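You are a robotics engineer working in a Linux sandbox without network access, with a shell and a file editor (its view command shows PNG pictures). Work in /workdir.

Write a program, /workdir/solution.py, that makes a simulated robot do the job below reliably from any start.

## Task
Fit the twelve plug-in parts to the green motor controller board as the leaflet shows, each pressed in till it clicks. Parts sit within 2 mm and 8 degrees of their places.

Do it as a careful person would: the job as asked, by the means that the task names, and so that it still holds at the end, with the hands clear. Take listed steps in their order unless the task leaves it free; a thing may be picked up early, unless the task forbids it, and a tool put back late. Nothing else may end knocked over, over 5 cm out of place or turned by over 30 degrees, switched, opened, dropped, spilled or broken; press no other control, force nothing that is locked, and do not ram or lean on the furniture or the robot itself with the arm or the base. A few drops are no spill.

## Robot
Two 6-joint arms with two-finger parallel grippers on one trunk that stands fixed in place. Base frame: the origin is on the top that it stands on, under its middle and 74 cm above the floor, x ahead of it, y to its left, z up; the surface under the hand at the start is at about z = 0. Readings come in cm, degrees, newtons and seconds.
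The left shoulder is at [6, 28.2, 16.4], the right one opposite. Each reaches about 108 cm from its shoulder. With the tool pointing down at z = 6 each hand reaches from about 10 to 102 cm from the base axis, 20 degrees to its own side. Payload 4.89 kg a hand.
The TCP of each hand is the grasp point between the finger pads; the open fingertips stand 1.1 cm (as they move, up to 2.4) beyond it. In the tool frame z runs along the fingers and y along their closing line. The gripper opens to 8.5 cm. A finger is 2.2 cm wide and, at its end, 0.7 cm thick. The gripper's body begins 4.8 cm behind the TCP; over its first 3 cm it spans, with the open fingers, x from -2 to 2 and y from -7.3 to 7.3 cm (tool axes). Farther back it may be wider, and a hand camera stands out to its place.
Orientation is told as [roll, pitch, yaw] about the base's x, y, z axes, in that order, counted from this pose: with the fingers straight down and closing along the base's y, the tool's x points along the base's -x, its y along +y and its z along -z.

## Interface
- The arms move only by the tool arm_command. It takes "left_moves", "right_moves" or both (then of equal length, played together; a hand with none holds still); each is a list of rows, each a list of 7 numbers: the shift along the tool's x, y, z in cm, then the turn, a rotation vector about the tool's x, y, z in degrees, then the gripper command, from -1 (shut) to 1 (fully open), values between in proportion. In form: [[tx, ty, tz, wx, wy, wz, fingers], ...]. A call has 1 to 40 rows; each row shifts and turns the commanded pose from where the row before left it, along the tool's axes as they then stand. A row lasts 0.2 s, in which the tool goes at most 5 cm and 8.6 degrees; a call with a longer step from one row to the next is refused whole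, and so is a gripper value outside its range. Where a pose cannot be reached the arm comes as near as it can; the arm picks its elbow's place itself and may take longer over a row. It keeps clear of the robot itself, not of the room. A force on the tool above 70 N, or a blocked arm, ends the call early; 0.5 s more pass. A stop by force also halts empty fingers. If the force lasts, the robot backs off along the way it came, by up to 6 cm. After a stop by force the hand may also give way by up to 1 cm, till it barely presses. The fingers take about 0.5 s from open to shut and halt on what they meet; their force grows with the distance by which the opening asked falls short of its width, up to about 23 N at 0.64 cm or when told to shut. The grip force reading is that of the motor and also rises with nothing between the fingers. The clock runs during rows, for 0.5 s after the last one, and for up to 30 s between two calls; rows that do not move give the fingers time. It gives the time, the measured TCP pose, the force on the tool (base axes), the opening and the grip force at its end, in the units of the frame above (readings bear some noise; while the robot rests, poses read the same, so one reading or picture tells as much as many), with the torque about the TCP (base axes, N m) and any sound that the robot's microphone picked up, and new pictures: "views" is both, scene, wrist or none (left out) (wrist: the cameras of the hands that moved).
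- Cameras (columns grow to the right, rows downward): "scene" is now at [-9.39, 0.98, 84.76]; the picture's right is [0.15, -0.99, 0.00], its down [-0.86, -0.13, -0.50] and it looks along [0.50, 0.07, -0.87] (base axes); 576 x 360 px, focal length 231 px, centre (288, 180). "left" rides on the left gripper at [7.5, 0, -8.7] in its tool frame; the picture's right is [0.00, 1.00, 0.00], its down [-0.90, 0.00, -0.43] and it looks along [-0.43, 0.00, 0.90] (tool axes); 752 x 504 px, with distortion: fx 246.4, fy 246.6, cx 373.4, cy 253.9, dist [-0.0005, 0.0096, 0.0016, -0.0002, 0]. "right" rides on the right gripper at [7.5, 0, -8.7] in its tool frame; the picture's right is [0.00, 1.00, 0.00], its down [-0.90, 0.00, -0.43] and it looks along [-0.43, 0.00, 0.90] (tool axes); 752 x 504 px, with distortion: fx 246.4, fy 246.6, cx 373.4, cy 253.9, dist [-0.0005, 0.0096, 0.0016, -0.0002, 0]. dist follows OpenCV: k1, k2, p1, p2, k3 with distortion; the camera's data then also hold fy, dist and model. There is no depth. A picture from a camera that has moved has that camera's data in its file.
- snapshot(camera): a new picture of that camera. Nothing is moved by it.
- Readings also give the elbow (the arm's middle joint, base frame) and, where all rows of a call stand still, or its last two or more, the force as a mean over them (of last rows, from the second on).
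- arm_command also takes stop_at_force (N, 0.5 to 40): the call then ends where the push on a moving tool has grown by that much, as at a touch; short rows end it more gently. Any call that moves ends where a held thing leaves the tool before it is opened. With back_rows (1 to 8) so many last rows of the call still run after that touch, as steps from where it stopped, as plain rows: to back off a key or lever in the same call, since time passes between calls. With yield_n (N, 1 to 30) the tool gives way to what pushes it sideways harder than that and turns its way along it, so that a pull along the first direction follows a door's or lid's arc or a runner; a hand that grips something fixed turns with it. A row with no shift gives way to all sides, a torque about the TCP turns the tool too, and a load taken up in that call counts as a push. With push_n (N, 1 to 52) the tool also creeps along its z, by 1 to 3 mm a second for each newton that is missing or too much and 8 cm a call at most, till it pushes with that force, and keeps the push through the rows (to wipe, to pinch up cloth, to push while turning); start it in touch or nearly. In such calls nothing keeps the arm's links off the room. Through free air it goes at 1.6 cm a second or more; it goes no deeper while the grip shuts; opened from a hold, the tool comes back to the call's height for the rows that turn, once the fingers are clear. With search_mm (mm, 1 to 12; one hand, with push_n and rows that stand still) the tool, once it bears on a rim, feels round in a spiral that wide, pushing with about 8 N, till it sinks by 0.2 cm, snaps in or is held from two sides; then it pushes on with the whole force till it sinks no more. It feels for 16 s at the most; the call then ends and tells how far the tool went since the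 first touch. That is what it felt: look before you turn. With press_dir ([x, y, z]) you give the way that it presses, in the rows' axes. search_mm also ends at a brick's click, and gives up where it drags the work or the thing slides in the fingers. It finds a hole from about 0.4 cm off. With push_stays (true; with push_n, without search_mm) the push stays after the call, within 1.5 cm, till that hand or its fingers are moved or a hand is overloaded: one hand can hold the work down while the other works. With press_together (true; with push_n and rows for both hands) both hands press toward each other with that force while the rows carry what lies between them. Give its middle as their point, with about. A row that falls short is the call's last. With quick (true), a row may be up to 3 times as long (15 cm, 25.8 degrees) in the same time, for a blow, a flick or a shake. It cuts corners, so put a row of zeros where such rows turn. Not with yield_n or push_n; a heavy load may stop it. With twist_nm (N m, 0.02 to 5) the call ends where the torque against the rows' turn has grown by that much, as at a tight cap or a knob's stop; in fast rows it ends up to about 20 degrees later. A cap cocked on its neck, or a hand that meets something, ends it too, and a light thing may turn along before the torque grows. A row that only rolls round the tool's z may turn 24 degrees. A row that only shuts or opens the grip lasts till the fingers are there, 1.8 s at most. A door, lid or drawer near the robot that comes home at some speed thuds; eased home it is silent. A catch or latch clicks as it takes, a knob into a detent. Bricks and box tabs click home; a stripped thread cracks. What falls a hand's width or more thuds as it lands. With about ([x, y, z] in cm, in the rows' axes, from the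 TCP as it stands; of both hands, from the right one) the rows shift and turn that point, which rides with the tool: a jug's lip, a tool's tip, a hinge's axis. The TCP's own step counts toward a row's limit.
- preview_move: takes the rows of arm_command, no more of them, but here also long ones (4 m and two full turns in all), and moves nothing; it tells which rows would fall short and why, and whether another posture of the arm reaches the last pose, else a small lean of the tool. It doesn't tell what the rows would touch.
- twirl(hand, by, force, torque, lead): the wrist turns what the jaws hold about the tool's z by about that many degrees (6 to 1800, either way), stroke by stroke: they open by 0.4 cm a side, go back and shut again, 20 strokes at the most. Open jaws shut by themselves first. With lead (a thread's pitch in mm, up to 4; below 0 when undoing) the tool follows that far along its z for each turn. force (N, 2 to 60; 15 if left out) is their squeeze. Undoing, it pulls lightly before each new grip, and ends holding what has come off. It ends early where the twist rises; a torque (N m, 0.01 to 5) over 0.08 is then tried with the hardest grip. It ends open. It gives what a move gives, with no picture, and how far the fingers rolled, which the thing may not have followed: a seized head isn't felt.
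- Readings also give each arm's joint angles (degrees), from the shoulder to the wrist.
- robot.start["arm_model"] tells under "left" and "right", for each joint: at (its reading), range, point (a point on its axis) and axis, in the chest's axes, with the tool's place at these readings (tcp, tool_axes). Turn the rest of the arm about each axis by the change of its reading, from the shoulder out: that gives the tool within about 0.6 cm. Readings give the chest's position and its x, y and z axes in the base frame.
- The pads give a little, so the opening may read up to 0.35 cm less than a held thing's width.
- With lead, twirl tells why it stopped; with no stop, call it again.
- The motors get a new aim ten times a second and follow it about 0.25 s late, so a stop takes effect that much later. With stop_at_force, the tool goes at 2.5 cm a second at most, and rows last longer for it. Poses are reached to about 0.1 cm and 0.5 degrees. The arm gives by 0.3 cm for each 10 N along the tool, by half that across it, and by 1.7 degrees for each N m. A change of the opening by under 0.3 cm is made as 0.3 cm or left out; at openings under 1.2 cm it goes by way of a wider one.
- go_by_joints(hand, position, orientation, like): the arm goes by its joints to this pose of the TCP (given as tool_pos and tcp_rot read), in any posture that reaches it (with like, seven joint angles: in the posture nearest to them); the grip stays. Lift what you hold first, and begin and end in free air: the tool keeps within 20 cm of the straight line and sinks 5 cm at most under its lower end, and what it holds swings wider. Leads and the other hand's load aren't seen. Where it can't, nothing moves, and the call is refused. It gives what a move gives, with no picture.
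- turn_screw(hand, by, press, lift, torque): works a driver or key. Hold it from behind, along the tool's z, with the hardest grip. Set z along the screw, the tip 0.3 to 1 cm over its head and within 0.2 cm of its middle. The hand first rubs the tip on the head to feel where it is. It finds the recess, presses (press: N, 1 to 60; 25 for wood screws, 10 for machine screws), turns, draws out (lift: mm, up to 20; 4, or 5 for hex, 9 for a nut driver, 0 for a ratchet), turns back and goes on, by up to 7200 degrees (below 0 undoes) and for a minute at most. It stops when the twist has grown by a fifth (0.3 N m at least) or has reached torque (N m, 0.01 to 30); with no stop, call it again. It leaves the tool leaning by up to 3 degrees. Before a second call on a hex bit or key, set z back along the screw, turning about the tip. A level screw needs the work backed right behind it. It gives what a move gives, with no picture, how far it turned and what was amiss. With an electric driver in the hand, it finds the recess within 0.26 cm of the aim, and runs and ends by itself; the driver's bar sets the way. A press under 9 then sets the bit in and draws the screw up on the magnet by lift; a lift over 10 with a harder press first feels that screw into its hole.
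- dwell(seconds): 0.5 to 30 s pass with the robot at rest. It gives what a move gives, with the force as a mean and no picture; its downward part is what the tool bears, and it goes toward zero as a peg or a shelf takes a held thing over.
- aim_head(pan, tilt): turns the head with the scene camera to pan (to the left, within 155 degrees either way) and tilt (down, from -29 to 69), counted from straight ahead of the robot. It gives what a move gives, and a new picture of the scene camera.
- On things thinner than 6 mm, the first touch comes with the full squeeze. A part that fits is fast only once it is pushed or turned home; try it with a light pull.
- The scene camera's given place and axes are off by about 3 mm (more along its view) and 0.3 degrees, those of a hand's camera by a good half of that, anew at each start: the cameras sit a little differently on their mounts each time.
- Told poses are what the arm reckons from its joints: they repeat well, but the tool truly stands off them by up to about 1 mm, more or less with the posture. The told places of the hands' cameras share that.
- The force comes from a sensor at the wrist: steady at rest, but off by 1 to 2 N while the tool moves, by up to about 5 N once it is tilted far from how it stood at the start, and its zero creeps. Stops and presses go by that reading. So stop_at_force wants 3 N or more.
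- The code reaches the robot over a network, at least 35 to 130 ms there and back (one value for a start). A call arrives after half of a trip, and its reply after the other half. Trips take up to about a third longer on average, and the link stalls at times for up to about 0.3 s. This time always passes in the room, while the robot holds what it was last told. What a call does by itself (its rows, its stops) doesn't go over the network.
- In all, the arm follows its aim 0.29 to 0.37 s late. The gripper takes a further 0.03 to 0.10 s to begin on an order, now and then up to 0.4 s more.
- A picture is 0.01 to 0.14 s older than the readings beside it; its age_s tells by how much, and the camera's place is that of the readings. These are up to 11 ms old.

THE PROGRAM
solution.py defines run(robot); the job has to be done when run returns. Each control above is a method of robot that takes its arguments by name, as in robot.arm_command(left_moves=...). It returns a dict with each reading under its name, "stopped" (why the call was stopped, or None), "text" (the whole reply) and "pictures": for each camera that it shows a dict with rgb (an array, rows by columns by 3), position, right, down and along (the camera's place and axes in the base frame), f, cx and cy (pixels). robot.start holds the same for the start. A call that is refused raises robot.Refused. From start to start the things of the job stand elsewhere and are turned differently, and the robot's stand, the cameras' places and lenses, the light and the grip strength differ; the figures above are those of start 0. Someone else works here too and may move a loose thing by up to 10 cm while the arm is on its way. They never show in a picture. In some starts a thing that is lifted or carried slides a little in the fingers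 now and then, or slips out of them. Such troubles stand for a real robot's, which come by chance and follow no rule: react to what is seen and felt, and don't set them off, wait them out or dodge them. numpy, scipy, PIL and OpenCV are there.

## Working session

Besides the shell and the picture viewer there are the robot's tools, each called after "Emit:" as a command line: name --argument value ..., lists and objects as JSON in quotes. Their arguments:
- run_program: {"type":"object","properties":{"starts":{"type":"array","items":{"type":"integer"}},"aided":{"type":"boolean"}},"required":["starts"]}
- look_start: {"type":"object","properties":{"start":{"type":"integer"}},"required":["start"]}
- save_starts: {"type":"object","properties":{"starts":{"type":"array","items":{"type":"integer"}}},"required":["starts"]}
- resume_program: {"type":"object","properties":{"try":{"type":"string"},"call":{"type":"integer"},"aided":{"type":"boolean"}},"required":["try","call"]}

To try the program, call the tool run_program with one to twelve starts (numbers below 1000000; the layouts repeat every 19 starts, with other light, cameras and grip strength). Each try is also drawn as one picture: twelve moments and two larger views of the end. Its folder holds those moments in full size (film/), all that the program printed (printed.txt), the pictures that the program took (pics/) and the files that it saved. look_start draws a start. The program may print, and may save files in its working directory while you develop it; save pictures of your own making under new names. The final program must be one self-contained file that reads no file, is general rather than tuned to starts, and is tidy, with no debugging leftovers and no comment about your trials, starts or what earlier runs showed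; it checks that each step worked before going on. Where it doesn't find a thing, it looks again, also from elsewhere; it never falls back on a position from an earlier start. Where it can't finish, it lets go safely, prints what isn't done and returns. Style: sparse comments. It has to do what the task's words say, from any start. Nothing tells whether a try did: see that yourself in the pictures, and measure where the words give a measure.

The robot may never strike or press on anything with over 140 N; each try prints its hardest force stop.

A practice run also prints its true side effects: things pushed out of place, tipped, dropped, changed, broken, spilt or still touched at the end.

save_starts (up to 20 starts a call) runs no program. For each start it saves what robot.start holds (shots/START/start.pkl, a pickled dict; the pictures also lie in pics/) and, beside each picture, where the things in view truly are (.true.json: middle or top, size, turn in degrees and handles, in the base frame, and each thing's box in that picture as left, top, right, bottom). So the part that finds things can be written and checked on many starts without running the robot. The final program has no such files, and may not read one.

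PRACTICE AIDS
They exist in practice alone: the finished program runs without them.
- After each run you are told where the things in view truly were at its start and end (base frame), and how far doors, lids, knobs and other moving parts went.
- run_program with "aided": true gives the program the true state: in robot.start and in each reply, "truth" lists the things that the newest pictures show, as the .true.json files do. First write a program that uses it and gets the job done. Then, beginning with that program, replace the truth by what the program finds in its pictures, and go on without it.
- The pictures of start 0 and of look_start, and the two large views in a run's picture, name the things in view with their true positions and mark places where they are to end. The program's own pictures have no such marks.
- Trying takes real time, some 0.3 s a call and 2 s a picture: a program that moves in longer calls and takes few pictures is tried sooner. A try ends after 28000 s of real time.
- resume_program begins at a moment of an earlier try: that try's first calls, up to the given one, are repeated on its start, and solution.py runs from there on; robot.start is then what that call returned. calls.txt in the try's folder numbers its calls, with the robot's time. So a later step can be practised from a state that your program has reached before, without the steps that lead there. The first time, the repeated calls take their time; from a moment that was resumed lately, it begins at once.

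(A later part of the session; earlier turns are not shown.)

```bash
cd /workdir/dev; cat p2_view.py p3_kin.py p4_rig.py
```

```text
# ---------------------------------------------------------------- pictures


@functools.lru_cache(maxsize=4)
def ray_map(width, height, fx, fy, cx, cy, *dist):
    K = np.array([[fx, 0, cx], [0, fy, cy], [0, 0, 1.0]])
    pixels = lattice(np.arange(height), np.arange(width))[:, None, ::-1].astype(float)
    flat = cv2.undistortPoints(pixels, K, np.array(dist)).reshape(height, width, 2)
    return np.dstack([flat, np.ones((height, width))])


class View:
    """One picture of a hand camera, with where the camera and the tool stood."""

    def __init__(self, picture, tool, opening, mount):
        self.rgb = picture['rgb'].astype(np.float32)
        self.size = np.array(self.rgb.shape[1::-1])
        self.focal = np.array([picture['f'], picture.get('fy', picture['f'])])
        self.centre = np.array([picture['cx'], picture['cy']])
        self.dist = np.array(picture.get('dist', np.zeros(5)), float)
        self.lens = ray_map(*self.size, *self.focal, *self.centre, *self.dist)
        self.camera = frame(picture['right'], picture['down'], picture['along'], picture['position']) @ mount
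        self.tool, self.gripper = tool, gripper_outline(opening)
        self.classes = self.clear = None
        self.blockers = []

    @property
    def eye(self):
        return self.camera[:3, 3]

    def pixels(self, local):
        x, y = (local[:, :2] / np.maximum(local[:, 2:], 0.5)).T
        k1, k2, p1, p2, k3 = self.dist
        r = x * x + y * y
        s = 1 + r * (k1 + r * (k2 + r * k3))
        bent = np.column_stack([x * s + 2 * p1 * x * y + p2 * (r + 2 * x * x),
                                y * s + p1 * (r + 2 * y * y) + 2 * p2 * x * y])
        return bent * self.focal + self.centre

    def project(self, points):
        return self.pixels(apply(inv(self.camera), np.atleast_2d(points)))

    def at(self, image, pixels):
        u = np.clip(np.rint(pixels).astype(int), 0, self.size - 1)
        return image[u[..., 1], u[..., 0]]

    def rays(self, pixels):
        return self.at(self.lens, pixels) @ self.camera[:3, :3].T

    def on_plane(self, pixels, height):
        rays = self.rays(pixels)
        return self.eye + rays * ((height - self.eye[2]) / np.minimum(rays[:, 2:], -1e-3))

    def sees(self, points, border=3):
        """Which points lie in the picture, and neither behind the gripper nor in line with a blocker."""
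        points = np.atleast_2d(points)
        u = self.project(points)
        seen = ((u > border) & (u < self.size - 1 - border)).all(1) & ((points - self.eye) @ self.camera[:3, 2] > 1)
        seen &= ~strikes(self.blockers, self.eye, points - self.eye)
        local = inv(self.tool)
        eye = apply(local, self.eye)
        seen[seen] = self.gripper.cast(eye, apply(local, points[seen]) - eye)[0] > 0.995
        return seen


def sample(image, pixels):
    u = np.asarray(pixels, np.float32)
    return cv2.remap(image, u[..., 0], u[..., 1], cv2.INTER_CUBIC, borderMode=cv2.BORDER_REPLICATE)


EDGE_COLOURS = np.array([[0.25, 0.4, 0.2], [1.0, -1.0, 0.0], [0.35, 0.35, -0.7]], np.float32)


def find_edges(view, shape, local, reach):
    """Seeks the picture's edge across each visible edge point of a shape at the pose local (camera frame)."""
    index = shape.visible_edges(inv(local)[:3, 3])
    index = index[view.sees(apply(view.camera @ local, shape.points[index]), reach + 2)]
    if not len(index):
        return index, np.zeros((0, 2)), np.zeros((0, 2)), np.zeros(0)
    points = shape.points[index]
    u = view.pixels(apply(local, points))
    along = view.pixels(apply(local, points + 0.01 * shape.tangents[index])) - u
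    extent = np.minimum(np.linalg.norm(along, axis=1) * 100 * (local[2, 3] / view.focal[0]), 1)
    along = unit(along)
    across = along[:, ::-1] * (1, -1)
    steps = np.arange(-reach - 1, reach + 1.01, 0.5)
    line = u[:, None] + steps[:, None] * across[:, None]
    colours = sum(sample(view.rgb, line + s * along[:, None]) for s in (-1, 0, 1)) @ EDGE_COLOURS.T / 3
    slope = np.linalg.norm(colours[:, 2:] - colours[:, :-2], axis=2)
    inner = slope[:, 1:-1]
    peaks = inner * (inner >= slope[:, :-2]) * (inner >= slope[:, 2:])
    best = (peaks * np.exp(-(steps[2:-2] / reach) ** 2)).argmax(1)
    rows = np.arange(len(u))
    a, b, c = (slope[rows, best + k] for k in range(3))
    offset = steps[best + 2] + 0.5 * np.clip((c - a) / (2 * (2 * b - a - c) + 1e-6), -0.5, 0.5)
    strength = peaks[rows, best] ** 2
    return index, u + offset[:, None] * across, across, extent * strength / (strength + 7 ** 2)


def fit_edges(shape, views, place, sigma, reaches=(4, 3, 2, 2, 1.5), start=None):
    """Finds the values v (priors sigma) that lay the shape's edges on the pictures'.

    place(v, i) is the shape's pose in the camera frame of view i. Returns v and the share of edges that were met.
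    """
    sigma = np.asarray(sigma, float)
    v = np.zeros(len(sigma)) if start is None else np.array(start, float)
    support = 0.0
    for reach in reaches:
        found = [find_edges(view, shape, place(v, i), reach) for i, view in enumerate(views)]
        weight = np.concatenate([f[3] for f in found])
        if len(weight) < 10:
            return v, 0.0

        def misses(values):
            return np.concatenate([((view.pixels(apply(place(values, i), shape.points[f[0]])) - f[1]) * f[2]).sum(1)
                                   for i, (view, f) in enumerate(zip(views, found))])

        r = misses(v)
        J = np.column_stack([(misses(v + 1e-3 * e) - r) / 1e-3 for e in np.eye(len(v))])
        step = np.zeros(len(v))
        for _ in range(5):
            w = weight / (1 + ((r + J @ step) / (0.25 * reach)) ** 2) ** 2
            step = -np.linalg.solve(J.T @ (J * w[:, None]) + np.diag(sigma ** -2), J.T @ (w * r) + v / sigma ** 2)
        v = v + step
        support = float(np.mean(weight * np.exp(-((r + J @ step) / 0.7) ** 2)))
    return v, support


# ---------------------------------------------------------------- colours

# Colours are log(R/G) and log(B/G), counted from those of the mat nearby. NEUTRAL is where grey lies then.
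NEUTRAL = np.array([0.11, 0.065], np.float32)
GREY_AND_WARM = np.column_stack([unit(NEUTRAL), unit(NEUTRAL)[::-1] * (1, -1)])
HUES = {'red': 1, 'pink': 22, 'purple': 61, 'blue': 118, 'green': -141, 'screen': -98, 'yellow': -82, 'orange': -50}
CLASSES = ['mat', 'shade', 'pale', 'dim', 'black', *HUES]
MAT, SHADE, PALE, DIM, BLACK = range(5)
HUE_CLASS = 5 + np.abs(wrap(np.arange(361)[:, None] - np.array(list(HUES.values())))).argmin(1)


def votes(paint):
    """How much each class of pixel speaks for this paint."""
    if paint in HUES:
        return [-1, -1, -0.4, -0.4, -0.4] + [max(-0.7, 1 - abs(wrap(hue - HUES[paint])) / 25) for hue in HUES.values()]
    plain = {'black': [-1, -0.3, -0.6, 0.4, 1], 'label': [0, 0.3, 1, 1, 0]}.get(paint, [-0.8, -0.1, 1, 0.7, -0.3])
    return plain + [-0.7] * len(HUES)


def classify(view, hidden):
    """Sorts the view's pixels into CLASSES, and marks as clear those with neither the gripper nor hidden rays."""
    r, g, b = np.moveaxis(np.log(cv2.GaussianBlur(view.rgb, (0, 0), 0.7) + 6), 2, 0)
    colour = np.dstack([r - g, b - g, (r + 2 * g + b) / 4])
    small = cv2.resize(colour, tuple(view.size // 4), interpolation=cv2.INTER_AREA)
    pixels = 4 * lattice(*map(np.arange, small.shape[:2]))[:, ::-1] + 2
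    table = view.on_plane(pixels, 0)
    clear = (view.sees(table, -2) & ~hidden(view.rays(pixels))).reshape(small.shape[:2])
    near = clear & (np.linalg.norm((table - view.eye)[:, :2], axis=1) < 15 + view.eye[2]).reshape(clear.shape)

    def likeness(tint, spread):
        offset = (small[..., :2] - tint) @ GREY_AND_WARM
        return np.exp(-0.5 * ((offset[..., 0] / spread) ** 2 + (offset[..., 1] / (spread + 0.025)) ** 2))

    mean = np.array([-0.13, -0.1, 0.0])
    for spread in (0.08, 0.05, 0.03, 0.02, 0.02, 0.02):
        weight = (near + 1e-4) * likeness(mean[:2], spread) + 1e-12
        mean = (small * weight[..., None]).sum((0, 1)) / weight.sum()
    weight = likeness(mean[:2], 0.02) * (small[..., 2] > mean[2] - 1.2) * (clear + 0.05)
    total = cv2.GaussianBlur(np.dstack([small * weight[..., None], weight]).astype(np.float32), (0, 0), 6)
    mat = (total[..., :3] + 0.02 * mean) / (total[..., 3:] + 0.02)
    mat[..., :2] -= ((mat - mean)[..., :2] @ GREY_AND_WARM[:, :1]) * GREY_AND_WARM[:, 0] * 0.6
    colour -= cv2.resize(mat.astype(np.float32), tuple(view.size))

    light, chroma = colour[..., 2], colour[..., :2] - NEUTRAL
    greyness = colour[..., :2] @ NEUTRAL / (NEUTRAL @ NEUTRAL)
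    strength, hue = cv2.cartToPolar(chroma[..., 0], chroma[..., 1], angleInDegrees=True)
    view.classes = np.select([strength > 0.28 + 0.1 * np.clip(-light - 0.5, 0, 1), light < -0.8,
                              (greyness > 0.45) & (light < -0.45), greyness > 0.45, light < -0.3],
                             [HUE_CLASS[hue.astype(int)], BLACK, DIM, PALE, SHADE], MAT).astype(np.uint8)
    view.clear = cv2.resize(clear.astype(np.uint8), tuple(view.size), interpolation=cv2.INTER_NEAREST) > 0
# ---------------------------------------------------------------- the arms' geometry

SIDE = {'left': -1, 'right': 1}
SHOULDER_HEIGHT, UPPER_ARM, FOREARM, WRIST_OFFSET, WRIST, HAND = 16.4, 42.5, 39.2, 13.4, 10.0, 24.2
JOINT_RANGE = np.array([[-170, 170], [-95, 112], [2, 164], [-66, 273], [20, 160], [-175, 175]])


def arm_base(hand):
    return np.array([6.0, -42.0 * SIDE[hand], 0.0])


def arm_axes(hand, q1):
    a = SIDE[hand] * q1
    zero = np.zeros_like(a)
    return np.stack([np.cos(a), np.sin(a), zero], -1), SIDE[hand] * np.stack([-np.sin(a), np.cos(a), zero], -1)


def forward(hand, joints):
    """Tool poses and the arm's skeleton for rows of joint angles."""
    q = np.radians(np.atleast_2d(joints))
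    ahead, inward = arm_axes(hand, q[:, 0])

    def leaning(a):
        return np.sin(a)[:, None] * ahead + np.cos(a)[:, None] * Z

    shoulder = arm_base(hand) + SHOULDER_HEIGHT * Z + 0 * ahead
    elbow = shoulder + UPPER_ARM * leaning(q[:, 1])
    wrist = elbow + FOREARM * leaning(q[:, 1] + q[:, 2])
    pitch = q[:, 1] + q[:, 2] - q[:, 3]
    link = leaning(pitch + np.pi / 2)
    z = np.cos(q[:, 4:5]) * inward - np.sin(q[:, 4:5]) * leaning(pitch)
    x = -np.cos(q[:, 5:]) * link - np.sin(SIDE[hand] * q[:, 5:]) * np.cross(z, link)
    T = np.tile(np.eye(4), (len(q), 1, 1))
    T[:, :3] = np.stack([x, np.cross(z, x), z, wrist + WRIST_OFFSET * inward + WRIST * link + HAND * z], -1)
    return T, (shoulder, elbow, wrist, inward, link)


def inverse(hand, poses):
    """Joint angles for tool poses; NaN where there are none."""
    T = np.asarray(poses).reshape(-1, 4, 4)
    x, z = T[:, :3, 0], T[:, :3, 2]
    w = T[:, :3, 3] - HAND * z - arm_base(hand) - SHOULDER_HEIGHT * Z
    with np.errstate(invalid='ignore'):
        q1 = SIDE[hand] * np.arctan2(w[:, 1], w[:, 0]) - np.arcsin(WRIST_OFFSET / np.hypot(w[:, 0], w[:, 1]))
        ahead, inward = arm_axes(hand, q1)
        link = unit(np.cross(z, inward)) * SIDE[hand]
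        w = w - WRIST * link
        out, up = (w * ahead).sum(1), w[:, 2]
        q3 = np.arccos((out ** 2 + up ** 2 - UPPER_ARM ** 2 - FOREARM ** 2) / (2 * UPPER_ARM * FOREARM))
        q2 = np.arctan2(out, up) - np.arctan2(FOREARM * np.sin(q3), UPPER_ARM + FOREARM * np.cos(q3))
        q4 = q2 + q3 - np.arctan2(-link[:, 2], (link * ahead).sum(1))
        q5 = np.arccos((z * inward).sum(1))
        q6 = SIDE[hand] * np.arctan2(-(x * np.cross(z, link)).sum(1), -(x * link).sum(1))
    return np.degrees(np.column_stack([q1, q2, q3, q4, q5, q6]))


def links(hand, joints):
    """The arm as capsules (start, end, radius), padded as the robot pads itself; the first four are its root."""
    T, (shoulder, elbow, wrist, inward, link) = forward(hand, joints)

    def tool(*p):
        return T[:, :3, :3] @ np.array(p, float) + T[:, :3, 3]

    neck = wrist + WRIST_OFFSET * inward
    capsules = [(shoulder - 16 * Z, shoulder - 15 * Z, 7.2), (shoulder - 14 * Z, shoulder, 6.2),
                (shoulder, shoulder + 14.4 * inward, 6.2), (shoulder + 13.8 * inward, elbow + 13.8 * inward, 3.8),
                (elbow + inward, elbow + 15.8 * inward, 6.5), (elbow + 0.7 * inward, wrist + 0.7 * inward, 4.8),
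                (wrist + 4.7 * inward, wrist + 10.6 * inward, 8.7), (neck - 2.9 * link, neck + WRIST * link, 5.8),
                (tool(0, 0, -27.3), tool(0, 0, -8), 6.0), (tool(8, 0, -9.9), tool(0, 0, -12), 3.7),
                (tool(-3.5, 0, -8), tool(-3.5, 0, -10), 4.2), (tool(0, -4.8, -4), tool(0, 4.8, -4), 4.6),
                (tool(0, 0, -4), tool(0, 0, 1.5), 3.8)]
    return (np.stack([c[0] for c in capsules], 1), np.stack([c[1] for c in capsules], 1),
            np.array([c[2] for c in capsules]))


HEAD_POST = (np.array([[[0, 0, 0], [1.7, 0, 5.0]]]), np.array([[[0, 0, 1], [-18, 0, 84.0]]]), np.array([3.6, -0.5]))


def capsule_gap(first, second):
    p, d = first[0][:, :, None], (first[1] - first[0])[:, :, None]
    q, e = second[0][:, None], (second[1] - second[0])[:, None]
    dd, ee, de, dr, er = ((a * b).sum(-1) for a, b in ((d, d), (e, e), (d, e), (d, p - q), (e, p - q)))
    s = np.clip((de * er - dr * ee) / (dd * ee - de * de + 1e-6), 0, 1)
    t = np.clip((de * s + er) / ee, 0, 1)
    s = np.clip((de * t - dr) / dd, 0, 1)
    apart = np.linalg.norm(p - q + s[..., None] * d - t[..., None] * e, axis=-1)
    return (apart - first[2][:, None] - second[2]).min((1, 2))


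def body_room(hand, joints, other_joints):
    """How clear the arm stays of the robot itself; negative also where a joint would pass its end."""
    joints = np.atleast_2d(joints)
    a, b, r = links(hand, joints)
    room = np.minimum(capsule_gap((a[:, 6:], b[:, 6:], r[6:]), (a[:, :4], b[:, :4], r[:4])),
                      capsule_gap((a, b, r), HEAD_POST))
    if other_joints is not None:
        room = np.minimum(room, capsule_gap((a, b, r), links(other(hand), other_joints)))
    slack = np.minimum(joints - JOINT_RANGE[:, 0], JOINT_RANGE[:, 1] - joints).min(1)
    return np.nan_to_num(np.minimum(room, slack - 1.5), nan=-99)


def other(hand):
    return HANDS[hand == 'left']


def hand_balls(opening):
    """The hand as balls (x, y, z, radius) in the tool frame."""
    tip, half, knuckle = finger_reach(opening), opening / 2, 4.0 + 0.27 * opening
    balls = [(x, half + y, tip - z, 0) for x in (-1.1, 0, 1.1) for y in (0, 0.75) for z in (0, 0.8, 1.8, 3)]
    for x in (-0.8, 0.8):
        balls += [(x, half + 1.6, tip - 4.7, 1.3), (x, (half + 1.9 + knuckle) / 2, tip / 2 - 5.4, 1.4),
                  (x, knuckle, -6.5, 1.5)]
    balls += [(0, 2, -6.8, 2.4), (-3.2, 0.6, -9.2, 2.1)]
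    balls += [(x, -y, z, r) for x, y, z, r in balls]
    balls += [(8, 0, -9.8, 2.1), (5.3, 0, -11, 1.5), (0, 0, -11, 4.3), (0, 0, -15, 4.6), (0, 0, -20, 5),
              (0, 0, -25, 5.5)]
    return np.array(balls)


def place_balls(hand, poses, joints, balls):
    """Centres and radii of the balls of the hand, and of some for the wrist and forearm, at each pose."""
    _, (_, elbow, wrist, inward, _) = forward(hand, joints)
    arm = [wrist + k * inward for k in (0, 7, 13)] + [wrist + k * (elbow - wrist) for k in (0.2, 0.4, 0.6)]
    centres = np.concatenate([balls[:, :3] @ poses[:, :3, :3].transpose(0, 2, 1) + poses[:, None, :3, 3],
                              np.stack(arm, 1)], 1)
    return np.nan_to_num(centres), np.r_[balls[:, 3], [6.5] * len(arm)]


def box_rooms(centres, radii, boxes):
    """For each pose and box, how clear the balls stay of it."""
    rooms = []
    for pose, half in boxes:
        outside = np.abs((centres - pose[:3, 3]) @ pose[:3, :3]) - half
        distance = np.linalg.norm(np.maximum(outside, 0), axis=2) + np.minimum(outside.max(2), 0)
        rooms.append((distance - radii).min(1))
    return np.column_stack(rooms)


def line(A, B, step=1.5, angle=8.0):
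    """Poses from A (left out) to B along a straight line."""
    distance, degrees = gap(A, B)
    count = max(1, math.ceil(distance / step), math.ceil(degrees / angle))
    spin = rotvec(inv(A) @ B)
    return [shift(*(B - A)[:3, 3] * i / count) @ A @ turn(spin, i / count) for i in range(1, count + 1)]


def swing(hand, A, B):
    """Poses from A (left out) to B with the joints turning evenly and the height changing evenly."""
    qa, qb = inverse(hand, [A, B])
    if np.isnan(qa + qb).any():
        return line(A, B)
    count = max(1, math.ceil(np.abs(qb - qa).max() / 7), math.ceil(gap(A, B)[0] / 3))
    share = np.arange(1, count + 1) / count
    poses = forward(hand, qa + share[:, None] * (qb - qa))[0]
    poses[:, 2, 3] = A[2, 3] + share * (B[2, 3] - A[2, 3])
    return list(poses)

# ---------------------------------------------------------------- the robot

OPEN = 8.5


class Trouble(Exception):
    """A step did not work; the part is to be looked for afresh."""


class Rig:
    """Moves the arms by absolute poses and keeps the newest readings."""

    def __init__(self, robot):
        self.robot = robot
        self.state = robot.start
        self.aim = {hand: self.tool(hand) for hand in HANDS}
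        self.asked = {hand: OPEN for hand in HANDS}
        self.mount = {hand: np.eye(4) for hand in HANDS}
        self.heard = ''

    def tool(self, hand):
        T = shift(*self.state[hand + '_tool_pos'])
        T[:3, :3] = Rotation.from_euler('xyz', self.state[hand + '_tcp_rot'], degrees=True).as_matrix()
        return T @ DOWN

    def joints(self, hand):
        return np.delete(self.state[hand + '_joint angles'], 2)

    def opening(self, hand):
        return self.state[hand + '_width']

    def force(self, hand):
        return np.array(self.state[hand + '_wrist_force'])

    def note(self, reply):
        self.state = reply
        self.heard += str(reply.get('heard', ''))

    def row(self, hand, A, B):
        step = inv(A) @ B
        return [*step[:3, 3].tolist(), *rotvec(step).tolist(), 2 * self.asked[hand] / OPEN - 1]

    def allows(self, hand, poses):
        """Whether the robot itself finds all these poses in reach, one after the other."""
        keep = np.unique(np.linspace(0, len(poses) - 1, min(len(poses), 40)).round().astype(int))
        poses = [self.aim[hand]] + [poses[i] for i in keep]
        try:
            reply = self.robot.preview_move(**{hand + '_moves': [self.row(hand, *p) for p in zip(poses, poses[1:])]})
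        except self.robot.Refused:
            return False
        return 'fall short' not in reply['text']

    def follow(self, hand, poses, **options):
        """Leads the tool through the poses. Returns why it stopped early, or None."""
        steps = [self.aim[hand]]
        for pose in poses:
            steps += line(steps[-1], pose, 4.8, 8.4)
        for i in range(0, len(steps) - 1, 40):
            chunk = steps[i:i + 41]
            rows = [self.row(hand, *pair) for pair in zip(chunk, chunk[1:])]
            self.note(self.robot.arm_command(**{hand + '_moves': rows}, **options))
            self.aim[hand] = chunk[-1]
            why = self.state['stopped'] or ('out of reach' if 'out of reach' in self.state['text'] else None)
            if why or 'push_n' in options:
                self.aim[hand] = self.tool(hand)
                return why
        return None

    def move(self, hand, poses, **options):
        why = self.follow(hand, poses, **options)
        if why:
            raise Trouble(f'the {hand} arm stopped: {why[:110]}')

    def rest(self, hand):
        """Lets the arm come to rest in free air, and draws the reckoned aim toward where it stands."""
        self.note(self.robot.dwell(seconds=0.5))
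        aim, now = self.aim[hand], self.tool(hand)
        share = 1.0 if gap(aim, now)[0] > 0.25 else 0.6
        self.aim[hand] = shift(*(now - aim)[:3, 3] * share) @ aim @ turn(rotvec(inv(aim) @ now), share)

    def home_in(self, hand, pose, within=0.07):
        for _ in range(4):
            self.move(hand, [pose])
            self.rest(hand)
            distance, angle = gap(self.tool(hand), pose, (0, 0, 2.5))
            if distance < within and angle < 0.55:
                break

    def feel(self, hand, way, force, step=0.08):
        """Moves along the way (base axes) till the push has grown by the force. Returns whether it has."""
        why = self.follow(hand, line(self.aim[hand], shift(*way) @ self.aim[hand], step), stop_at_force=force)
        if why and 'force' not in why:
            raise Trouble(f'the {hand} arm stopped: {why[:110]}')
        return why is not None

    def press(self, hand, force, **options):
        """Presses straight down. Returns whether something clicked."""
        self.heard = ''
        why = self.follow(hand, [self.aim[hand]] * 8, push_n=force, press_dir=(-self.aim[hand][2, :3]).tolist(), **options)
        print('   press:', why, self.force(hand), self.heard)  # dev
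        return self.clicked()

    def clicked(self):
        return 'snap' in self.heard or 'click' in self.heard

    def fingers(self, hand, opening):
        self.asked[hand] = float(np.clip(opening, 0, OPEN))
        if self.follow(hand, [self.aim[hand]] * 3):
            self.follow(hand, [self.aim[hand]] * 3)

    def look(self, hand):
        self.rest(hand)
        picture = self.robot.snapshot(camera=hand)['pictures'][hand]
        view = View(picture, self.tool(hand), self.opening(hand), self.mount[hand])
        view.source = self.robot.count, hand, {k: v for k, v in picture.items() if k != 'rgb'}, view.tool, self.opening(hand), self.mount[hand]  # dev
        return view
```

```bash
cd /workdir/dev; cat p5_parts.py
```

```text
# ---------------------------------------------------------------- the board and its parts

PCB, RIM, SEAT, PLUG = 2.19, 2.98, 2.4, 0.66
BOARD = Shape([
    block(23, 15, PCB - 0.16, PCB, 'board'),
    *[block(width, 1.44, PCB, RIM, 'socket', x, 5.6, 0.43) for x, width in ((-7.8, 3.39), (-3, 2.62), (1, 1.85))],
    *[block(1.82, 1.56, PCB, RIM, 'socket', x, 5.6) for x in (5.2, 9)],
    *[block(2.83, 2.02, PCB, RIM, 'socket', x, 0.8) for x in (4.6, 9)],
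    *[block(2.22, 0.87, PCB, RIM, 'socket', x, y, 0.31) for x in (-9, -5) for y in (1.45, 0.15)],
    block(0.74, 4.43, PCB, RIM, 'socket', -1.34, 0.6), block(0.74, 3.63, PCB, RIM, 'socket', 0.46, 1.0),
    block(6.42, 0.74, PCB, RIM, 'socket', -5.6, -3.35), block(4.34, 0.74, PCB, RIM, 'socket', -6.56, -5.75),
    block(1.41, 1.41, PCB, 2.89, 'socket', 3.4, -4.8), disc(0.6, 2.89, 4.3, 'socket', 3.4, -4.8, 12)], spacing=0.2)
SOCKETS = [Shape([solid]) for solid in BOARD.solids[1:]]


def terminal(poles, paint):
    width = 0.76 * poles + 0.16
    places = 0.76 * (np.arange(poles) - (poles - 1) / 2)
    return [block(width, 1.39, PLUG, 2.08, paint), block(width - 0.24, 0.98, 0, PLUG, paint, cut=0.3),
            *[disc(0.5, 2.08, 2.09, 'metal', x, 0.1, 6) for x in places],
            *[block(0.5, 0.01, 0.95, 1.5, 'black', x, -0.7) for x in places]]


def fuse(paint):
    return [block(1.51, 1.29, PLUG, 2.18, paint), block(1.41, 1.13, 0, PLUG, paint),
            block(1.13, 0.86, 2.18, 2.19, 'label')]


RELAY = [block(2.8, 2.11, 0.96, 3.33, 'white'), block(2.8, 2.11, 0.63, 0.96, 'black'),
         block(2.4, 1.6, 0, 0.63, 'black')]
DRIVER = [block(2.1, 2.6, 0.7, 0.82, 'purple'), block(1.6, 1.21, 0.82, 2.12, 'purple'),
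          block(0.92, 0.42, 0.82, 1.24, 'label', y=-1.06),
          *[block(1.8, 0.45, 0, 0.7, 'black', y=y) for y in (-0.65, 0.65)]]
PROCESSOR = [block(2.71, 5, 0.72, 0.82, 'blue'), block(1.8, 2.4, 0.82, 1.6, 'metal', y=0.8),
             block(0.9, 0.76, 0.82, 1.18, 'metal', y=-2.09), block(0.55, 0.55, 0.82, 0.92, 'black', y=-1),
             block(0.33, 4, 0, 0.72, 'black', -0.9), block(0.33, 3.2, 0, 0.72, 'black', 0.9, 0.4)]
DISPLAY = [block(7.62, 3.62, 0.7, 0.8, 'red'), block(6.6, 2.46, 0.8, 1.68, 'black'),
           block(6.04, 1.74, 1.68, 1.69, 'screen'), block(0.42, 1.84, 0.8, 1.38, 'label', 3.5),
           block(6, 0.33, 0, 0.7, 'black', y=1.2), block(3.95, 0.33, 0, 0.7, 'black', -0.96, -1.2)]
KNOB = [disc(2.2, 0, 1.66, 'black', sides=24), disc(1.92, 1.66, 1.8, 'metal', sides=24)]


def resting_poses(solids, symmetry):
    """The ways in which a part can lie still on the table, upright first."""
    bulky = [Shape([solid]) for solid in solids if Shape([solid]).size.min() > 0.05]
    centre = np.average([s.middle for s in bulky], 0, [s.size.prod() for s in bulky])
    planes = ConvexHull(np.vstack([s.corners for s in bulky])).equations
    poses = []
    for plane in sorted(planes, key=lambda p: p[2]):
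        down = plane[:3]
        foot = centre - down * (down @ centre + plane[3])
        others = planes[planes[:, :3] @ down < 0.9999]
        if (others @ np.r_[foot, 1]).max() < -0.002 and not any(
                (pose @ twin)[2, :3] @ down < -0.99 for pose in poses for twin in symmetry):
            x = unit(np.cross(X if abs(down[0]) < 0.9 else Y, down))
            poses.append(shift(z=-plane[3]) @ inv(frame(x, np.cross(x, down), -down, (0, 0, 0))))
    return poses


class Kind:
    """A kind of part. areas: the cm2 of each colour that it shows from above.

    holds: for fitting it, (closing axis, width there, where the fingertips' middle goes), best first.
    """

    def __init__(self, name, solids, areas, holds, twins=1, seat=SEAT):
        self.name, self.holds, self.seat = name, holds, seat
        self.shape = Shape(solids)
        self.votes = np.array([votes(solid[3]) for solid in solids])
        self.areas = np.array([areas.get(name, 0) for name in ('pale', 'black', *HUES)])
        self.symmetry = [turn(Z, 360 * i / twins) for i in range(twins)]
        self.rests = resting_poses(solids, self.symmetry)

    def alike(self, A, B):
        return min(gap(A, B @ twin)[1] for twin in self.symmetry) < 40


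def plan_of_assembly():
    """The parts and their places on the board, in the leaflet's order."""
    low = (0, 0, 0.85)
    grey = Kind('grey terminal block', terminal(2, 'grey'), {'pale': 4}, [(Y, 1.39, low), (X, 1.68, low)])
    orange = Kind('orange terminal block', terminal(3, 'orange'), {'orange': 6}, [(Y, 1.39, low), (X, 2.44, low)])
    green = Kind('green terminal block', terminal(4, 'green'), {'green': 7.5}, [(Y, 1.39, low)])
    yellow, pink = (Kind(paint + ' fuse', fuse(paint), {paint: 4.3}, [(Y, 1.29, low), (X, 1.51, low)], 2)
                    for paint in ('yellow', 'pink'))
    processor = Kind('processor module', PROCESSOR, {'blue': 8, 'pale': 6}, [(X, 1.8, (0, 0.35, 0.97))])
    driver = Kind('motor driver', DRIVER, {'purple': 6.5, 'pale': 0.5},
                  [(X, 1.6, (0, 0, 1.0)), (Y, 1.21, (0, 0, 1.4))])
    relay = Kind('relay', RELAY, {'pale': 9, 'black': 2}, [(Y, 2.11, (0, 0, 1.4))], 2)
    display = Kind('display module', DISPLAY, {'red': 8, 'screen': 10, 'black': 6, 'pale': 3},
                   [(Y, 2.46, (-0.35, 0, 0.97))])
    knob = Kind('knob', KNOB, {'pale': 3, 'black': 2.7}, [(Y, 2.2, (0, 0, 0.45))], 24, seat=3.0)
    return [(grey, 1, 5.6), (orange, -3, 5.6), (green, -7.8, 5.6), (yellow, 9, 5.6), (pink, 5.2, 5.6),
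            (processor, -0.44, 0.6), (driver, -9, 0.8), (driver, -5, 0.8), (relay, 4.6, 0.8), (relay, 9, 0.8),
            (display, -5.6, -4.55), (knob, 3.4, -4.8)]

# ---------------------------------------------------------------- finding a part's pose


def agreement(kind, views, pose, moves=np.zeros((1, 3))):
    """The cm2 of colour that speak for the part at this pose shifted by each move, and the cm2 that are in view."""
    total, shown = np.zeros(len(moves)), 0.0
    centre, local = apply(pose, kind.shape.middle), inv(pose)
    for view in views:
        outline = view.project(apply(pose, kind.shape.corners))
        low, high = np.clip(outline.min(0), 0, view.size), np.clip(outline.max(0), 0, view.size)
        step = max(1, round(math.sqrt(np.prod(high - low) / 900)))
        pixels = lattice(*(np.arange(a // step * step, b, step) for a, b in zip(low, high)))
        rays = view.rays(pixels)
        depth, which = kind.shape.cast(apply(local, view.eye), rays @ local[:3, :3].T)
        hit = np.flatnonzero(which >= 0)
        hit = hit[view.sees(view.eye + rays[hit] * depth[hit, None])]
        if len(hit):
            area = (step * depth[hit].mean() / view.focal[0]) ** 2 / np.linalg.norm(rays[hit].mean(0))
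            offsets = view.project(centre + moves) - view.project(centre)
            total += area * kind.votes[which[hit], view.at(view.classes, pixels[hit] + offsets[:, None])].sum(1)
            shown += area * len(hit)
    return total, shown


def share(kind, views, pose):
    total, shown = agreement(kind, views, pose)
    return total[0] / max(shown, 0.5)


def spun(kind, pose, axis, degrees):
    """The pose turned about the part's middle."""
    centre = apply(pose, kind.shape.middle)
    return shift(*centre) @ turn(axis, degrees) @ shift(*-centre) @ pose


def best_shifts(kind, views, poses, moves):
    """Each pose with the move that suits it best, as (agreement, pose), best first."""
    found = []
    for pose in poses:
        total = agreement(kind, views, pose, moves)[0]
        found.append((total.max(), shift(*moves[total.argmax()]) @ pose))
    return sorted(found, key=lambda f: -f[0])


def flat_moves(reach, count):
    steps = np.linspace(-reach, reach, count)
    return lattice(steps, steps, [0.0])


def settle(kind, views, pose, sigma=(0.3, 0.3, 0.02, 0.3, 0.3, 6)):
    """Lays the edges of a lying part on those in the views."""
    centre = shift(*apply(pose, kind.shape.middle))

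    def moved(v):
        return centre @ nudge(v) @ inv(centre) @ pose

    v, support = fit_edges(kind.shape, views, lambda v, i: inv(views[i].camera @ shift(*v[6 + 3 * i:9 + 3 * i])) @ moved(v),
                           list(sigma) + [0.03] * 3 * len(views))
    return moved(v), support


def recognise(kind, views, point, height=0.0):
    """The pose of a part that lies near the point, and by how much it beats the best unlike pose."""
    poses = []
    for rest in kind.rests:
        pose = shift(*(point - apply(rest, kind.shape.middle))[:2], height) @ rest
        span = 360 // len(kind.symmetry) if abs(rest[2, 2]) > 0.99 else 360
        poses += [spun(kind, pose, Z, yaw) for yaw in range(0, span, 15)]
    rivals = []
    for _, pose in best_shifts(kind, views, poses, flat_moves(1.0, 11)):
        if len(rivals) < 6 and not any(kind.alike(pose, rival) for rival in rivals):
            rivals.append(pose)
    scored = []
    for pose in rivals:
        near = [spun(kind, pose, Z, yaw) for yaw in range(-12, 13, 4)]
        pose, support = settle(kind, views, best_shifts(kind, views, near, flat_moves(0.24, 7))[0][1])
        total, shown = agreement(kind, views, pose)
        scored.append((total[0] + 0.4 * support * shown, pose))
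    scored.sort(key=lambda s: -s[0])
    best, pose = scored[0]
    return pose, min([best - score for score, rival in scored if not kind.alike(pose, rival)], default=9.0)


def pose_in_hand(kind, view, expected):
    """The pose of a held part, which may have slid or swung between the fingers."""
    pivot = view.tool.copy()
    pivot[:3, 3] = apply(expected, kind.shape.middle)

    def moved(v):
        return pivot @ nudge(v) @ inv(pivot) @ expected

    def refine(start, sigma):
        v, support = fit_edges(kind.shape, [view], lambda v, i: inv(view.camera) @ moved(start + v), sigma)
        return support + 0.5 * share(kind, [view], moved(start + v)), start + v

    score, v = refine(np.zeros(6), [0.12, 0.08, 0.06, 0.7, 2, 0.7])
    first = score, v  # dev
    steps = np.arange(-0.9, 0.91, 0.1)
    starts = []
    for swing_by in range(-30, 31, 6):
        total, shown = agreement(kind, [view], moved([0, v[1], 0, 0, swing_by, 0]), steps[:, None] * pivot[:3, 0])
        starts.append((total.max(), np.array([steps[total.argmax()], v[1], 0, 0, swing_by, 0])))
    starts = [start for _, start in sorted(starts, key=lambda s: -s[0])[:4]]
    rival, w = max((refine(start, [0.15, 0.05, 0.15, 0.7, 4, 0.7]) for start in starts), key=lambda found: found[0])
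    print('  held', v.round(2), round(score, 2), '|', w.round(2), round(rival, 2))  # dev
    return moved(v)


def level(kind, pose, up):
    """The pose tipped till the part's direction up points up, and lowered to the table."""
    now = pose[:3, :3] @ up
    pose = spun(kind, pose, unit(np.cross(now, Z)), angle_between(now, Z))
    return shift(z=-apply(pose, kind.shape.corners)[:, 2].min()) @ pose
```

```bash
cd /workdir/dev; cat p5_scene.py p6_move.py
```

```text
# ---------------------------------------------------------------- what is known of the table

CELL, LOOSE_HEIGHT, CRUISE = 0.25, 3.5, 4.2
ROWS, COLUMNS = np.arange(-15, 90, CELL), np.arange(-80, 80, CELL)
CELLS = lattice(ROWS, COLUMNS, [0.0])
ROBOT_FEET = Shape([disc(16.4, 0, 22, 'robot', 6, y, 12) for y in (-42, 42)] + [disc(12.6, 0, 9, 'robot', sides=12)], 9)
STAND_LEAN, STAND_DEPTH, STAND_HEIGHT = 27, 19, 27
Sighting = namedtuple('Sighting', 'point areas distance whole')


def cell_of(points):
    i = np.rint((np.nan_to_num(points[..., :2]) - CELLS[0, :2]) / CELL).astype(int)
    return np.clip(i[..., 0], 0, len(ROWS) - 1) * len(COLUMNS) + np.clip(i[..., 1], 0, len(COLUMNS) - 1)


def standing_box(pose, x, y, width, depth, height):
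    return pose @ shift(x, y, height / 2), np.array([width, depth, height]) / 2


def misfit(kind, sighting):
    weights = np.ones(len(kind.areas))
    weights[:2] = 0.5 if kind.areas[2:].any() else 1.0
    return np.linalg.norm(weights * (np.sqrt(sighting.areas) - np.sqrt(kind.areas))) + 0.7 * (not sighting.whole)


def blobs(view):
    """The small things that the view shows on the mat."""
    things = cv2.morphologyEx(((view.classes >= PALE) & view.clear).astype(np.uint8), cv2.MORPH_OPEN, np.ones((2, 2)))
    count, labels, stats, centres = cv2.connectedComponentsWithStats(things)
    fringe = cv2.dilate((view.classes > BLACK).astype(np.uint8), np.ones((3, 3))) & (view.classes <= BLACK)
    cut = set(labels[cv2.erode(view.clear.astype(np.uint8), np.ones((5, 5)), borderValue=0) == 0])
    found = []
    for i in np.flatnonzero(stats[1:, 4] >= 12) + 1:
        x, y, width, height = stats[i, :4]
        window = np.s_[y:y + height, x:x + width]
        point, ray = view.on_plane(centres[i:i + 1], 1.0)[0], view.rays(centres[i])
        distance = np.linalg.norm(point - view.eye)
        scale = distance / np.linalg.norm(ray) / view.focal[0]
        pixels = view.classes[window][(labels[window] == i) & (fringe[window] == 0)]
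        areas = np.bincount(pixels, minlength=len(CLASSES)) * scale ** 2 / np.linalg.norm(ray)
        if 0.8 < areas.sum() < 50 and max(width, height) * scale < 16 and distance < min(70, 2.4 * view.eye[2]):
            found.append(Sighting(point, np.r_[areas[PALE] + 0.5 * areas[DIM], areas[BLACK] + 0.5 * areas[DIM],
                                               areas[BLACK + 1:]], distance, i not in cut))
    return found


def board_outline(view):
    """(how far from the board's size, pose) of the green patch that is most like the board."""
    best = 99.0, None
    green = (view.classes == CLASSES.index('green')).astype(np.uint8)
    for contour in cv2.findContours(green, cv2.RETR_EXTERNAL, cv2.CHAIN_APPROX_NONE)[0]:
        (x, y), (width, depth), angle = cv2.minAreaRect(view.on_plane(contour[:, 0], PCB)[:, :2].astype(np.float32))
        error = np.abs(np.sort([width, depth]) - BOARD.size[1::-1]).sum()
        if error < best[0]:
            best = error, shift(x, y) @ turn(Z, angle + 90 * (width < depth))
    return best


def changes(before, view):
    """Where the view differs from an earlier one that was taken from the same place."""
    pixels = lattice(*map(np.arange, view.size[::-1]))[:, ::-1]
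    source = before.project(view.on_plane(pixels, RIM)).reshape(*view.size[::-1], 2)
    old, new = (np.log(cv2.GaussianBlur(rgb, (0, 0), 1.0) + 12) for rgb in (sample(before.rgb, source), view.rgb))
    new -= np.median(new - old, (0, 1))

    def tones(image):
        return np.dstack([image[..., 0] - image[..., 1], image[..., 2] - image[..., 1], 0.45 * image.mean(2)])

    old, new, near = tones(old), tones(new), np.ones((3, 3))
    beyond = np.maximum(np.maximum(new - cv2.dilate(old, near), cv2.erode(old, near) - new), 0)
    mask = cv2.morphologyEx((np.linalg.norm(beyond, axis=2) > 0.15).astype(np.uint8), cv2.MORPH_OPEN, near)
    mask = cv2.morphologyEx(mask, cv2.MORPH_CLOSE, np.ones((7, 7)))
    for contour in cv2.findContours(mask, cv2.RETR_EXTERNAL, cv2.CHAIN_APPROX_SIMPLE)[0]:
        cv2.fillPoly(mask, [contour], 1)
    return cv2.dilate(mask, near) > 0


class Scene:
    """The board, the leaflets' stands, where the mat is bare, and what was seen lying on it."""

    def __init__(self):
        self.free, self.lately, self.ever = np.zeros((3, len(CELLS)), bool)
        self.board = None
        self.fitted, self.sightings = [], []
        self.stands = [standing_box(np.eye(4), 80, 0, 80, 200, STAND_HEIGHT)]
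        self.stands_seen = False

    def fixtures(self, fine=False):
        """Boxes round the holder, the board and the fitted parts; if fine, with one for each socket."""
        if self.board is None:
            return []
        sizes = [(0, 0, 26.2, 16.9, 0.5), (9.4, -4.9, 3.2, 4.4, 4), (3.4, -4.8, 0.7, 0.7, 4.4)]
        sizes += [(0, 0, 23, 15, PCB + 0.1), (-11.8, 0, 1.7, 13, RIM), (11.8, 0, 1.7, 13, RIM)] if fine else [
            (0, 0, 25.2, 15.1, RIM)]
        return ([standing_box(self.board, *size) for size in sizes]
                + [socket.box(self.board) for socket in SOCKETS if fine]
                + [kind.shape.box(self.board @ shift(*place)) for kind, place in self.fitted])

    def room_at(self, points):
        """How far each point is from the fixtures and the stands."""
        return box_rooms(np.reshape(points, (-1, 1, 3)), 0.0, self.fixtures() + self.stands).min(1)

    def note(self, view, held=()):
        """Takes in a new view. held: the box of what is in the hand."""
        boxes = [(pose, half + 0.4) for pose, half in self.fixtures() + self.stands * self.stands_seen] + list(held)
        classify(view, lambda rays: strikes(boxes, view.eye, rays) | (ROBOT_FEET.cast(view.eye, rays)[1] >= 0))
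        bare = cv2.morphologyEx((view.classes <= SHADE).astype(np.uint8), cv2.MORPH_OPEN, np.ones((5, 5)))
        _, labels, stats, _ = cv2.connectedComponentsWithStats(bare)
        bare = np.r_[False, stats[1:, 4] > 600][labels]

        spread = np.hypot(*(CELLS - view.eye)[:, :2].T) / view.eye[2]
        near = np.flatnonzero(spread < 1.9)
        u = view.project(CELLS[near])
        seen = ((u > 2) & (u < view.size - 3)).all(1) & view.at(view.clear, u)
        mat = view.at(bare, u)
        self.lately[near[seen & mat]] = self.ever[near[seen & mat]] = True
        judged = near[seen & (mat | (spread[near] < 1.2))]
        self.free[judged] = self.lately[judged]

        def outdated(old):
            return (view.sees(old.point, 20)[0] and view.at(view.clear, view.project(old.point))[0]
                    and np.linalg.norm(old.point - view.eye) < min(max(24, old.distance), 1.5 * view.eye[2]))

        self.sightings = [old for old in self.sightings if not outdated(old)] + blobs(view)

    def start_afresh(self):
        """From here on, older views no longer vouch for bare mat."""
        self.lately[:] = False

    def forget(self, point):
        self.sightings = [s for s in self.sightings if np.linalg.norm((s.point - point)[:2]) > 2.5]

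    def find_stands(self):
        """Behind the board the mat ends at the foot of leaning leaflets, which stand against the wall."""
        x, y = self.board[:2, 3]
        unseen = ~self.ever.reshape(len(ROWS), -1)
        solid = cv2.morphologyEx(unseen.astype(np.uint8), cv2.MORPH_OPEN, np.ones((24, 36))) * (ROWS > x + 9)[:, None]
        foot = np.median(ROWS[solid.argmax(0)][np.abs(COLUMNS - y) < 12]) - 0.6
        blocked = np.r_[0, solid[(ROWS > foot + 3) & (ROWS < foot + 7)].mean(0) > 0.7, 0]
        self.stands = [standing_box(np.eye(4), foot + STAND_DEPTH + 10, 0, 20, 400, 200)]
        length = STAND_HEIGHT / math.cos(math.radians(STAND_LEAN))
        for first, last in np.flatnonzero(np.diff(blocked)).reshape(-1, 2):
            low, high = COLUMNS[first] - 50 * (first == 0), COLUMNS[last - 1] + 50 * (last == len(COLUMNS))
            face = shift(foot, (low + high) / 2) @ turn(Y, STAND_LEAN)
            self.stands.append(standing_box(face, 9, 0, 18, high - low + 1, length))
        self.stands_seen = True

    def distances(self, part=None, around=None):
        """For each cell, how far it is from the nearest one with something unknown on it.

        The given part is left out, and so is the thing that fills the points in around.
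        """
        free = self.free.copy()
        if around is not None:
            free[cell_of(around[:, None] + flat_moves(0.75, 7))] = True
        for pose, half in self.fixtures()[:1]:
            free |= (np.abs(apply(inv(pose), CELLS)[:, :2]) < half[:2] + 0.7).all(1)
        if part is not None:
            near = np.flatnonzero(np.linalg.norm(CELLS - part.centre, axis=1) < 8)
            box = [part.box(0.3)]
            behind = [strikes(box, view.eye, CELLS[near] - view.eye) for view in part.views]
            unseen = [~view.at(view.clear, view.project(CELLS[near])) for view in part.views]
            free[near] |= np.all(np.logical_or(behind, unseen), 0) & np.any(behind, 0)
        free = cv2.morphologyEx(free.reshape(len(ROWS), -1).astype(np.uint8), cv2.MORPH_CLOSE, np.ones((2, 2)))
        return cv2.distanceTransform(free, cv2.DIST_L2, 5).ravel() * CELL - CELL / 2

    def strays(self, pairs):
        """Points that fill the largest new thing on or by the board, from (earlier view, view) pairs; or None."""
        axes = np.arange(-16, 16, 0.2), np.arange(-11, 11, 0.2), np.arange(0.4, 8, 0.2)
        points, boxes = apply(self.board, lattice(*axes)), self.fixtures(fine=True)
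        changed = [view.at(changes(before, view), view.project(points)) for before, view in pairs]
        index = np.flatnonzero(np.sum(changed, 0) >= 2)
        index = index[box_rooms(points[index, None], 0.0, boxes).min(1) > 0]
        seen = np.array([view.sees(points[index]) & ~strikes(boxes, view.eye, points[index] - view.eye, 1.0)
                         for _, view in pairs])
        changed = np.array(changed)[:, index]
        solid = np.zeros(len(points), bool)
        solid[index] = ((seen & changed).sum(0) >= 2) & ~(seen & ~changed).any(0)
        labels = ndimage.label(solid.reshape([len(axis) for axis in axes]))[0].ravel()
        sizes = np.bincount(labels, minlength=2)[1:]
        print('  strays', np.sort(sizes)[::-1][:4])  # dev
        return points[labels == sizes.argmax() + 1] if sizes.max() > 120 else None

# ---------------------------------------------------------------- getting about

PARKINGS = (-60, -110, -150, -15, 30)
CLOSE_LOOKS = ((-6, 5.8, 1.5), (0, 8, 1.5), (-25, 8.5, 0), (0, 12, 0), (-30, 16, -4))
WIDE_LOOKS = ((0, 15, 3), (0, 21, 3), (-25, 18, -5))


def parked(angle):
    return np.array([angle, -25.0, 98.0, 73.0, 90.0, 0.0])


def raised(pose, height):
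    return shift(z=max(0.0, height - pose[2, 3])) @ pose


def with_load(balls, points):
    return np.vstack([balls, np.column_stack([points, np.zeros(len(points))])])


def lowest(pose, balls):
    return (apply(pose, balls[:, :3])[:, 2] - balls[:, 3]).min()


def above(pose, balls):
    """The pose lifted till the balls are clear of whatever may lie on the table."""
    return shift(z=max(0.0, CRUISE - lowest(pose, balls))) @ pose


class Pilot:
    """Plans and makes moves that keep clear of the robot and of what is known of the table."""

    def __init__(self, rig, scene):
        self.rig, self.scene = rig, scene
        self.hand = HANDS[1]

    def parking_for(self, hand, poses):
        """The parking angle of the other arm that gives these poses room, the present one if it will do."""
        joints = inverse(hand, poses)
        now = self.rig.joints(other(hand))[0]
        angles = sorted(PARKINGS, key=lambda a: (abs(a - now) > 3, PARKINGS.index(a)))
        rooms = [min(body_room(hand, joints, parked(a)).min(), 4.0) for a in angles]
        return angles[int(np.argmax(rooms))], max(rooms)

    def slack(self, hand, poses, balls, distances=None, fine=False):
        """For each pose, the room it has beyond what is needed; with distances, also to loose things."""
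        poses, scene = np.array(poses), self.scene
        joints = inverse(hand, poses)
        centres, radii = place_balls(hand, poses, joints, balls)
        slacks = [body_room(hand, joints, None) - 1.2, box_rooms(centres, radii, scene.stands).min(1) - 1.0]
        if scene.board is not None:
            slacks.append(box_rooms(centres, radii, scene.fixtures(fine)).min(1) - (0.15 if fine else 0.25))
        if distances is not None:
            over = np.maximum(centres[..., 2] - LOOSE_HEIGHT, 0)
            slacks.append((np.hypot(np.maximum(distances[cell_of(centres)], 0), over) - radii).min(1) - 0.25)
        return np.min(slacks, 0)

    def effort(self, hand, poses):
        """How awkward it is to bring this hand to each pose."""
        joints = inverse(hand, poses)
        reach = np.linalg.norm(np.array(poses)[:, :3, 3] - arm_base(hand), axis=1)
        return np.nan_to_num(np.abs(joints - self.rig.joints(hand)).max(1) / 90 + np.abs(joints[:, 5]) / 250
                             + np.abs(reach - 42) / 12 + (hand != self.hand), nan=99)

    def route(self, hand, goal, load=()):
        """A way to the goal: up, across and down. load holds the points of what is carried (tool frame)."""
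        rig, scene = self.rig, self.scene
        start, boxes = rig.aim[hand], scene.stands + scene.fixtures()
        balls = with_load(hand_balls(rig.opening(hand)), np.reshape(load, (-1, 3)))
        wanted = np.r_[0.3, CRUISE - 0.1, [3.0] * len(scene.stands), [0.7] * (len(boxes) - len(scene.stands))]

        def rooms(poses):
            joints = inverse(hand, poses)
            if not np.abs(np.diff(joints, axis=0)).max(initial=0) < 40:
                return np.full(len(wanted), -99.0)
            centres, radii = place_balls(hand, np.array(poses), joints, balls)
            return np.r_[body_room(hand, joints, rig.joints(other(hand))).min(), (centres[..., 2] - radii).min(),
                         box_rooms(centres, radii, boxes).min(0)]

        needed = np.minimum(np.minimum(rooms([start]), rooms([goal])) - 0.15, wanted)
        hubs = [None] + [arm_base(hand) + reach * np.array([math.cos(a), SIDE[hand] * math.sin(a), 0])
                         for reach, a in ((40, 0.9), (33, 0.5), (45, 1.2), (33, 0.0), (26, 0.8))]
        low = min(start[2, 3], goal[2, 3])
        for lift, hub in itertools.product((0, 0.7, 1.5, 2.5, 4, 6, 9, 13, 20, 30), hubs):
            if hub is not None and lift not in (1.5, 4, 13, 30):
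                continue
            stops = [raised(start, low + lift), raised(goal, low + lift)]
            if hub is not None:
                stops.insert(1, tool_pose(hub + (low + lift) * Z, heading(hub - arm_base(hand))))
            for way in (swing, lambda _, a, b: line(a, b, 3.0)):
                across = [stops[0]] + [pose for a, b in zip(stops, stops[1:]) for pose in way(hand, a, b)]
                path = line(start, stops[0]) + across[1:] + line(stops[-1], goal)
                if (rooms([start] + path) >= needed).all():
                    room = rooms(across)
                    if room[1] >= wanted[1] and (room[2:] >= 0.7).all() and rig.allows(hand, path):
                        return path
        return None

    def go(self, hand, goal, load=()):
        path = self.route(hand, goal, load)
        if path is None:
            return False
        if len(load):
            path = [pose for a, b in zip([self.rig.aim[hand]] + path, path) for pose in line(a, b, 1.8)]
        self.rig.move(hand, path)
        return True

    def park(self, hand, angle=PARKINGS[0]):
        if np.abs(self.rig.joints(hand) - parked(angle)).max() < 3:
            return True
        return self.go(hand, forward(hand, parked(angle))[0][0])

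    def make_way(self, hand, poses, empty=True):
        """Parks the other arm where it leaves room for these poses."""
        angle, room = self.parking_for(hand, poses)
        self.hand = hand
        return room > 0.8 and (self.park(other(hand), angle)
                               or (empty and self.park(hand) and self.park(other(hand), angle)))

    def bring(self, hand, pose, opening, then=()):
        """Brings an empty hand to the pose, with room to go on to the poses in then. Returns whether it could."""
        if not self.make_way(hand, [pose, *then]):
            return False
        if opening < self.rig.asked[hand] - 0.01:
            if self.rig.aim[hand][2, 3] < CRUISE + 2.5:
                self.rig.move(hand, [raised(self.rig.aim[hand], CRUISE + 2.5)])
            self.rig.fingers(hand, opening)
        if not self.go(hand, pose):
            return False
        if opening > self.rig.asked[hand] + 0.01:
            self.rig.fingers(hand, opening)
        return True

    def look(self, hand, held=()):
        view = self.rig.look(hand)
        self.scene.note(view, held)
        return view

    def look_at(self, point, taken=(), stances=CLOSE_LOOKS):
        """Takes a view of the point, from another side than the views already taken."""
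        poses = [shift(point[0], point[1], point[2] - 1 + height) @ turn(Z, yaw) @ tool_pose((past, 0, 0), 0, pitch)
                 for pitch, height, past in stances for yaw in range(-180, 180, 20)]
        eyes = np.array([apply(pose, (7.5, 0, -8.7)) for pose in poses])
        cost = np.repeat(np.arange(len(stances)), 18) + sum(
            8 * np.maximum(unit((eyes - point)[:, :2]) @ unit((view.eye - point)[:2]) + 0.2, 0) for view in taken)
        if self.scene.board is not None and point[2] < PCB:
            cost = cost + [3 * strikes(self.scene.fixtures(), eye, (point * (1, 1, 0) - eye)[None])[0] for eye in eyes]
        options = [(c, hand, pose) for hand in HANDS for c, slack, pose in zip(
            cost + self.effort(hand, poses), self.slack(hand, poses, hand_balls(OPEN)), poses) if slack > 0.6]
        for _, hand, pose in sorted(options, key=lambda option: option[0])[:40]:
            if self.bring(hand, pose, OPEN):
                return self.look(hand)
        raise Trouble('found no place to look from')
```

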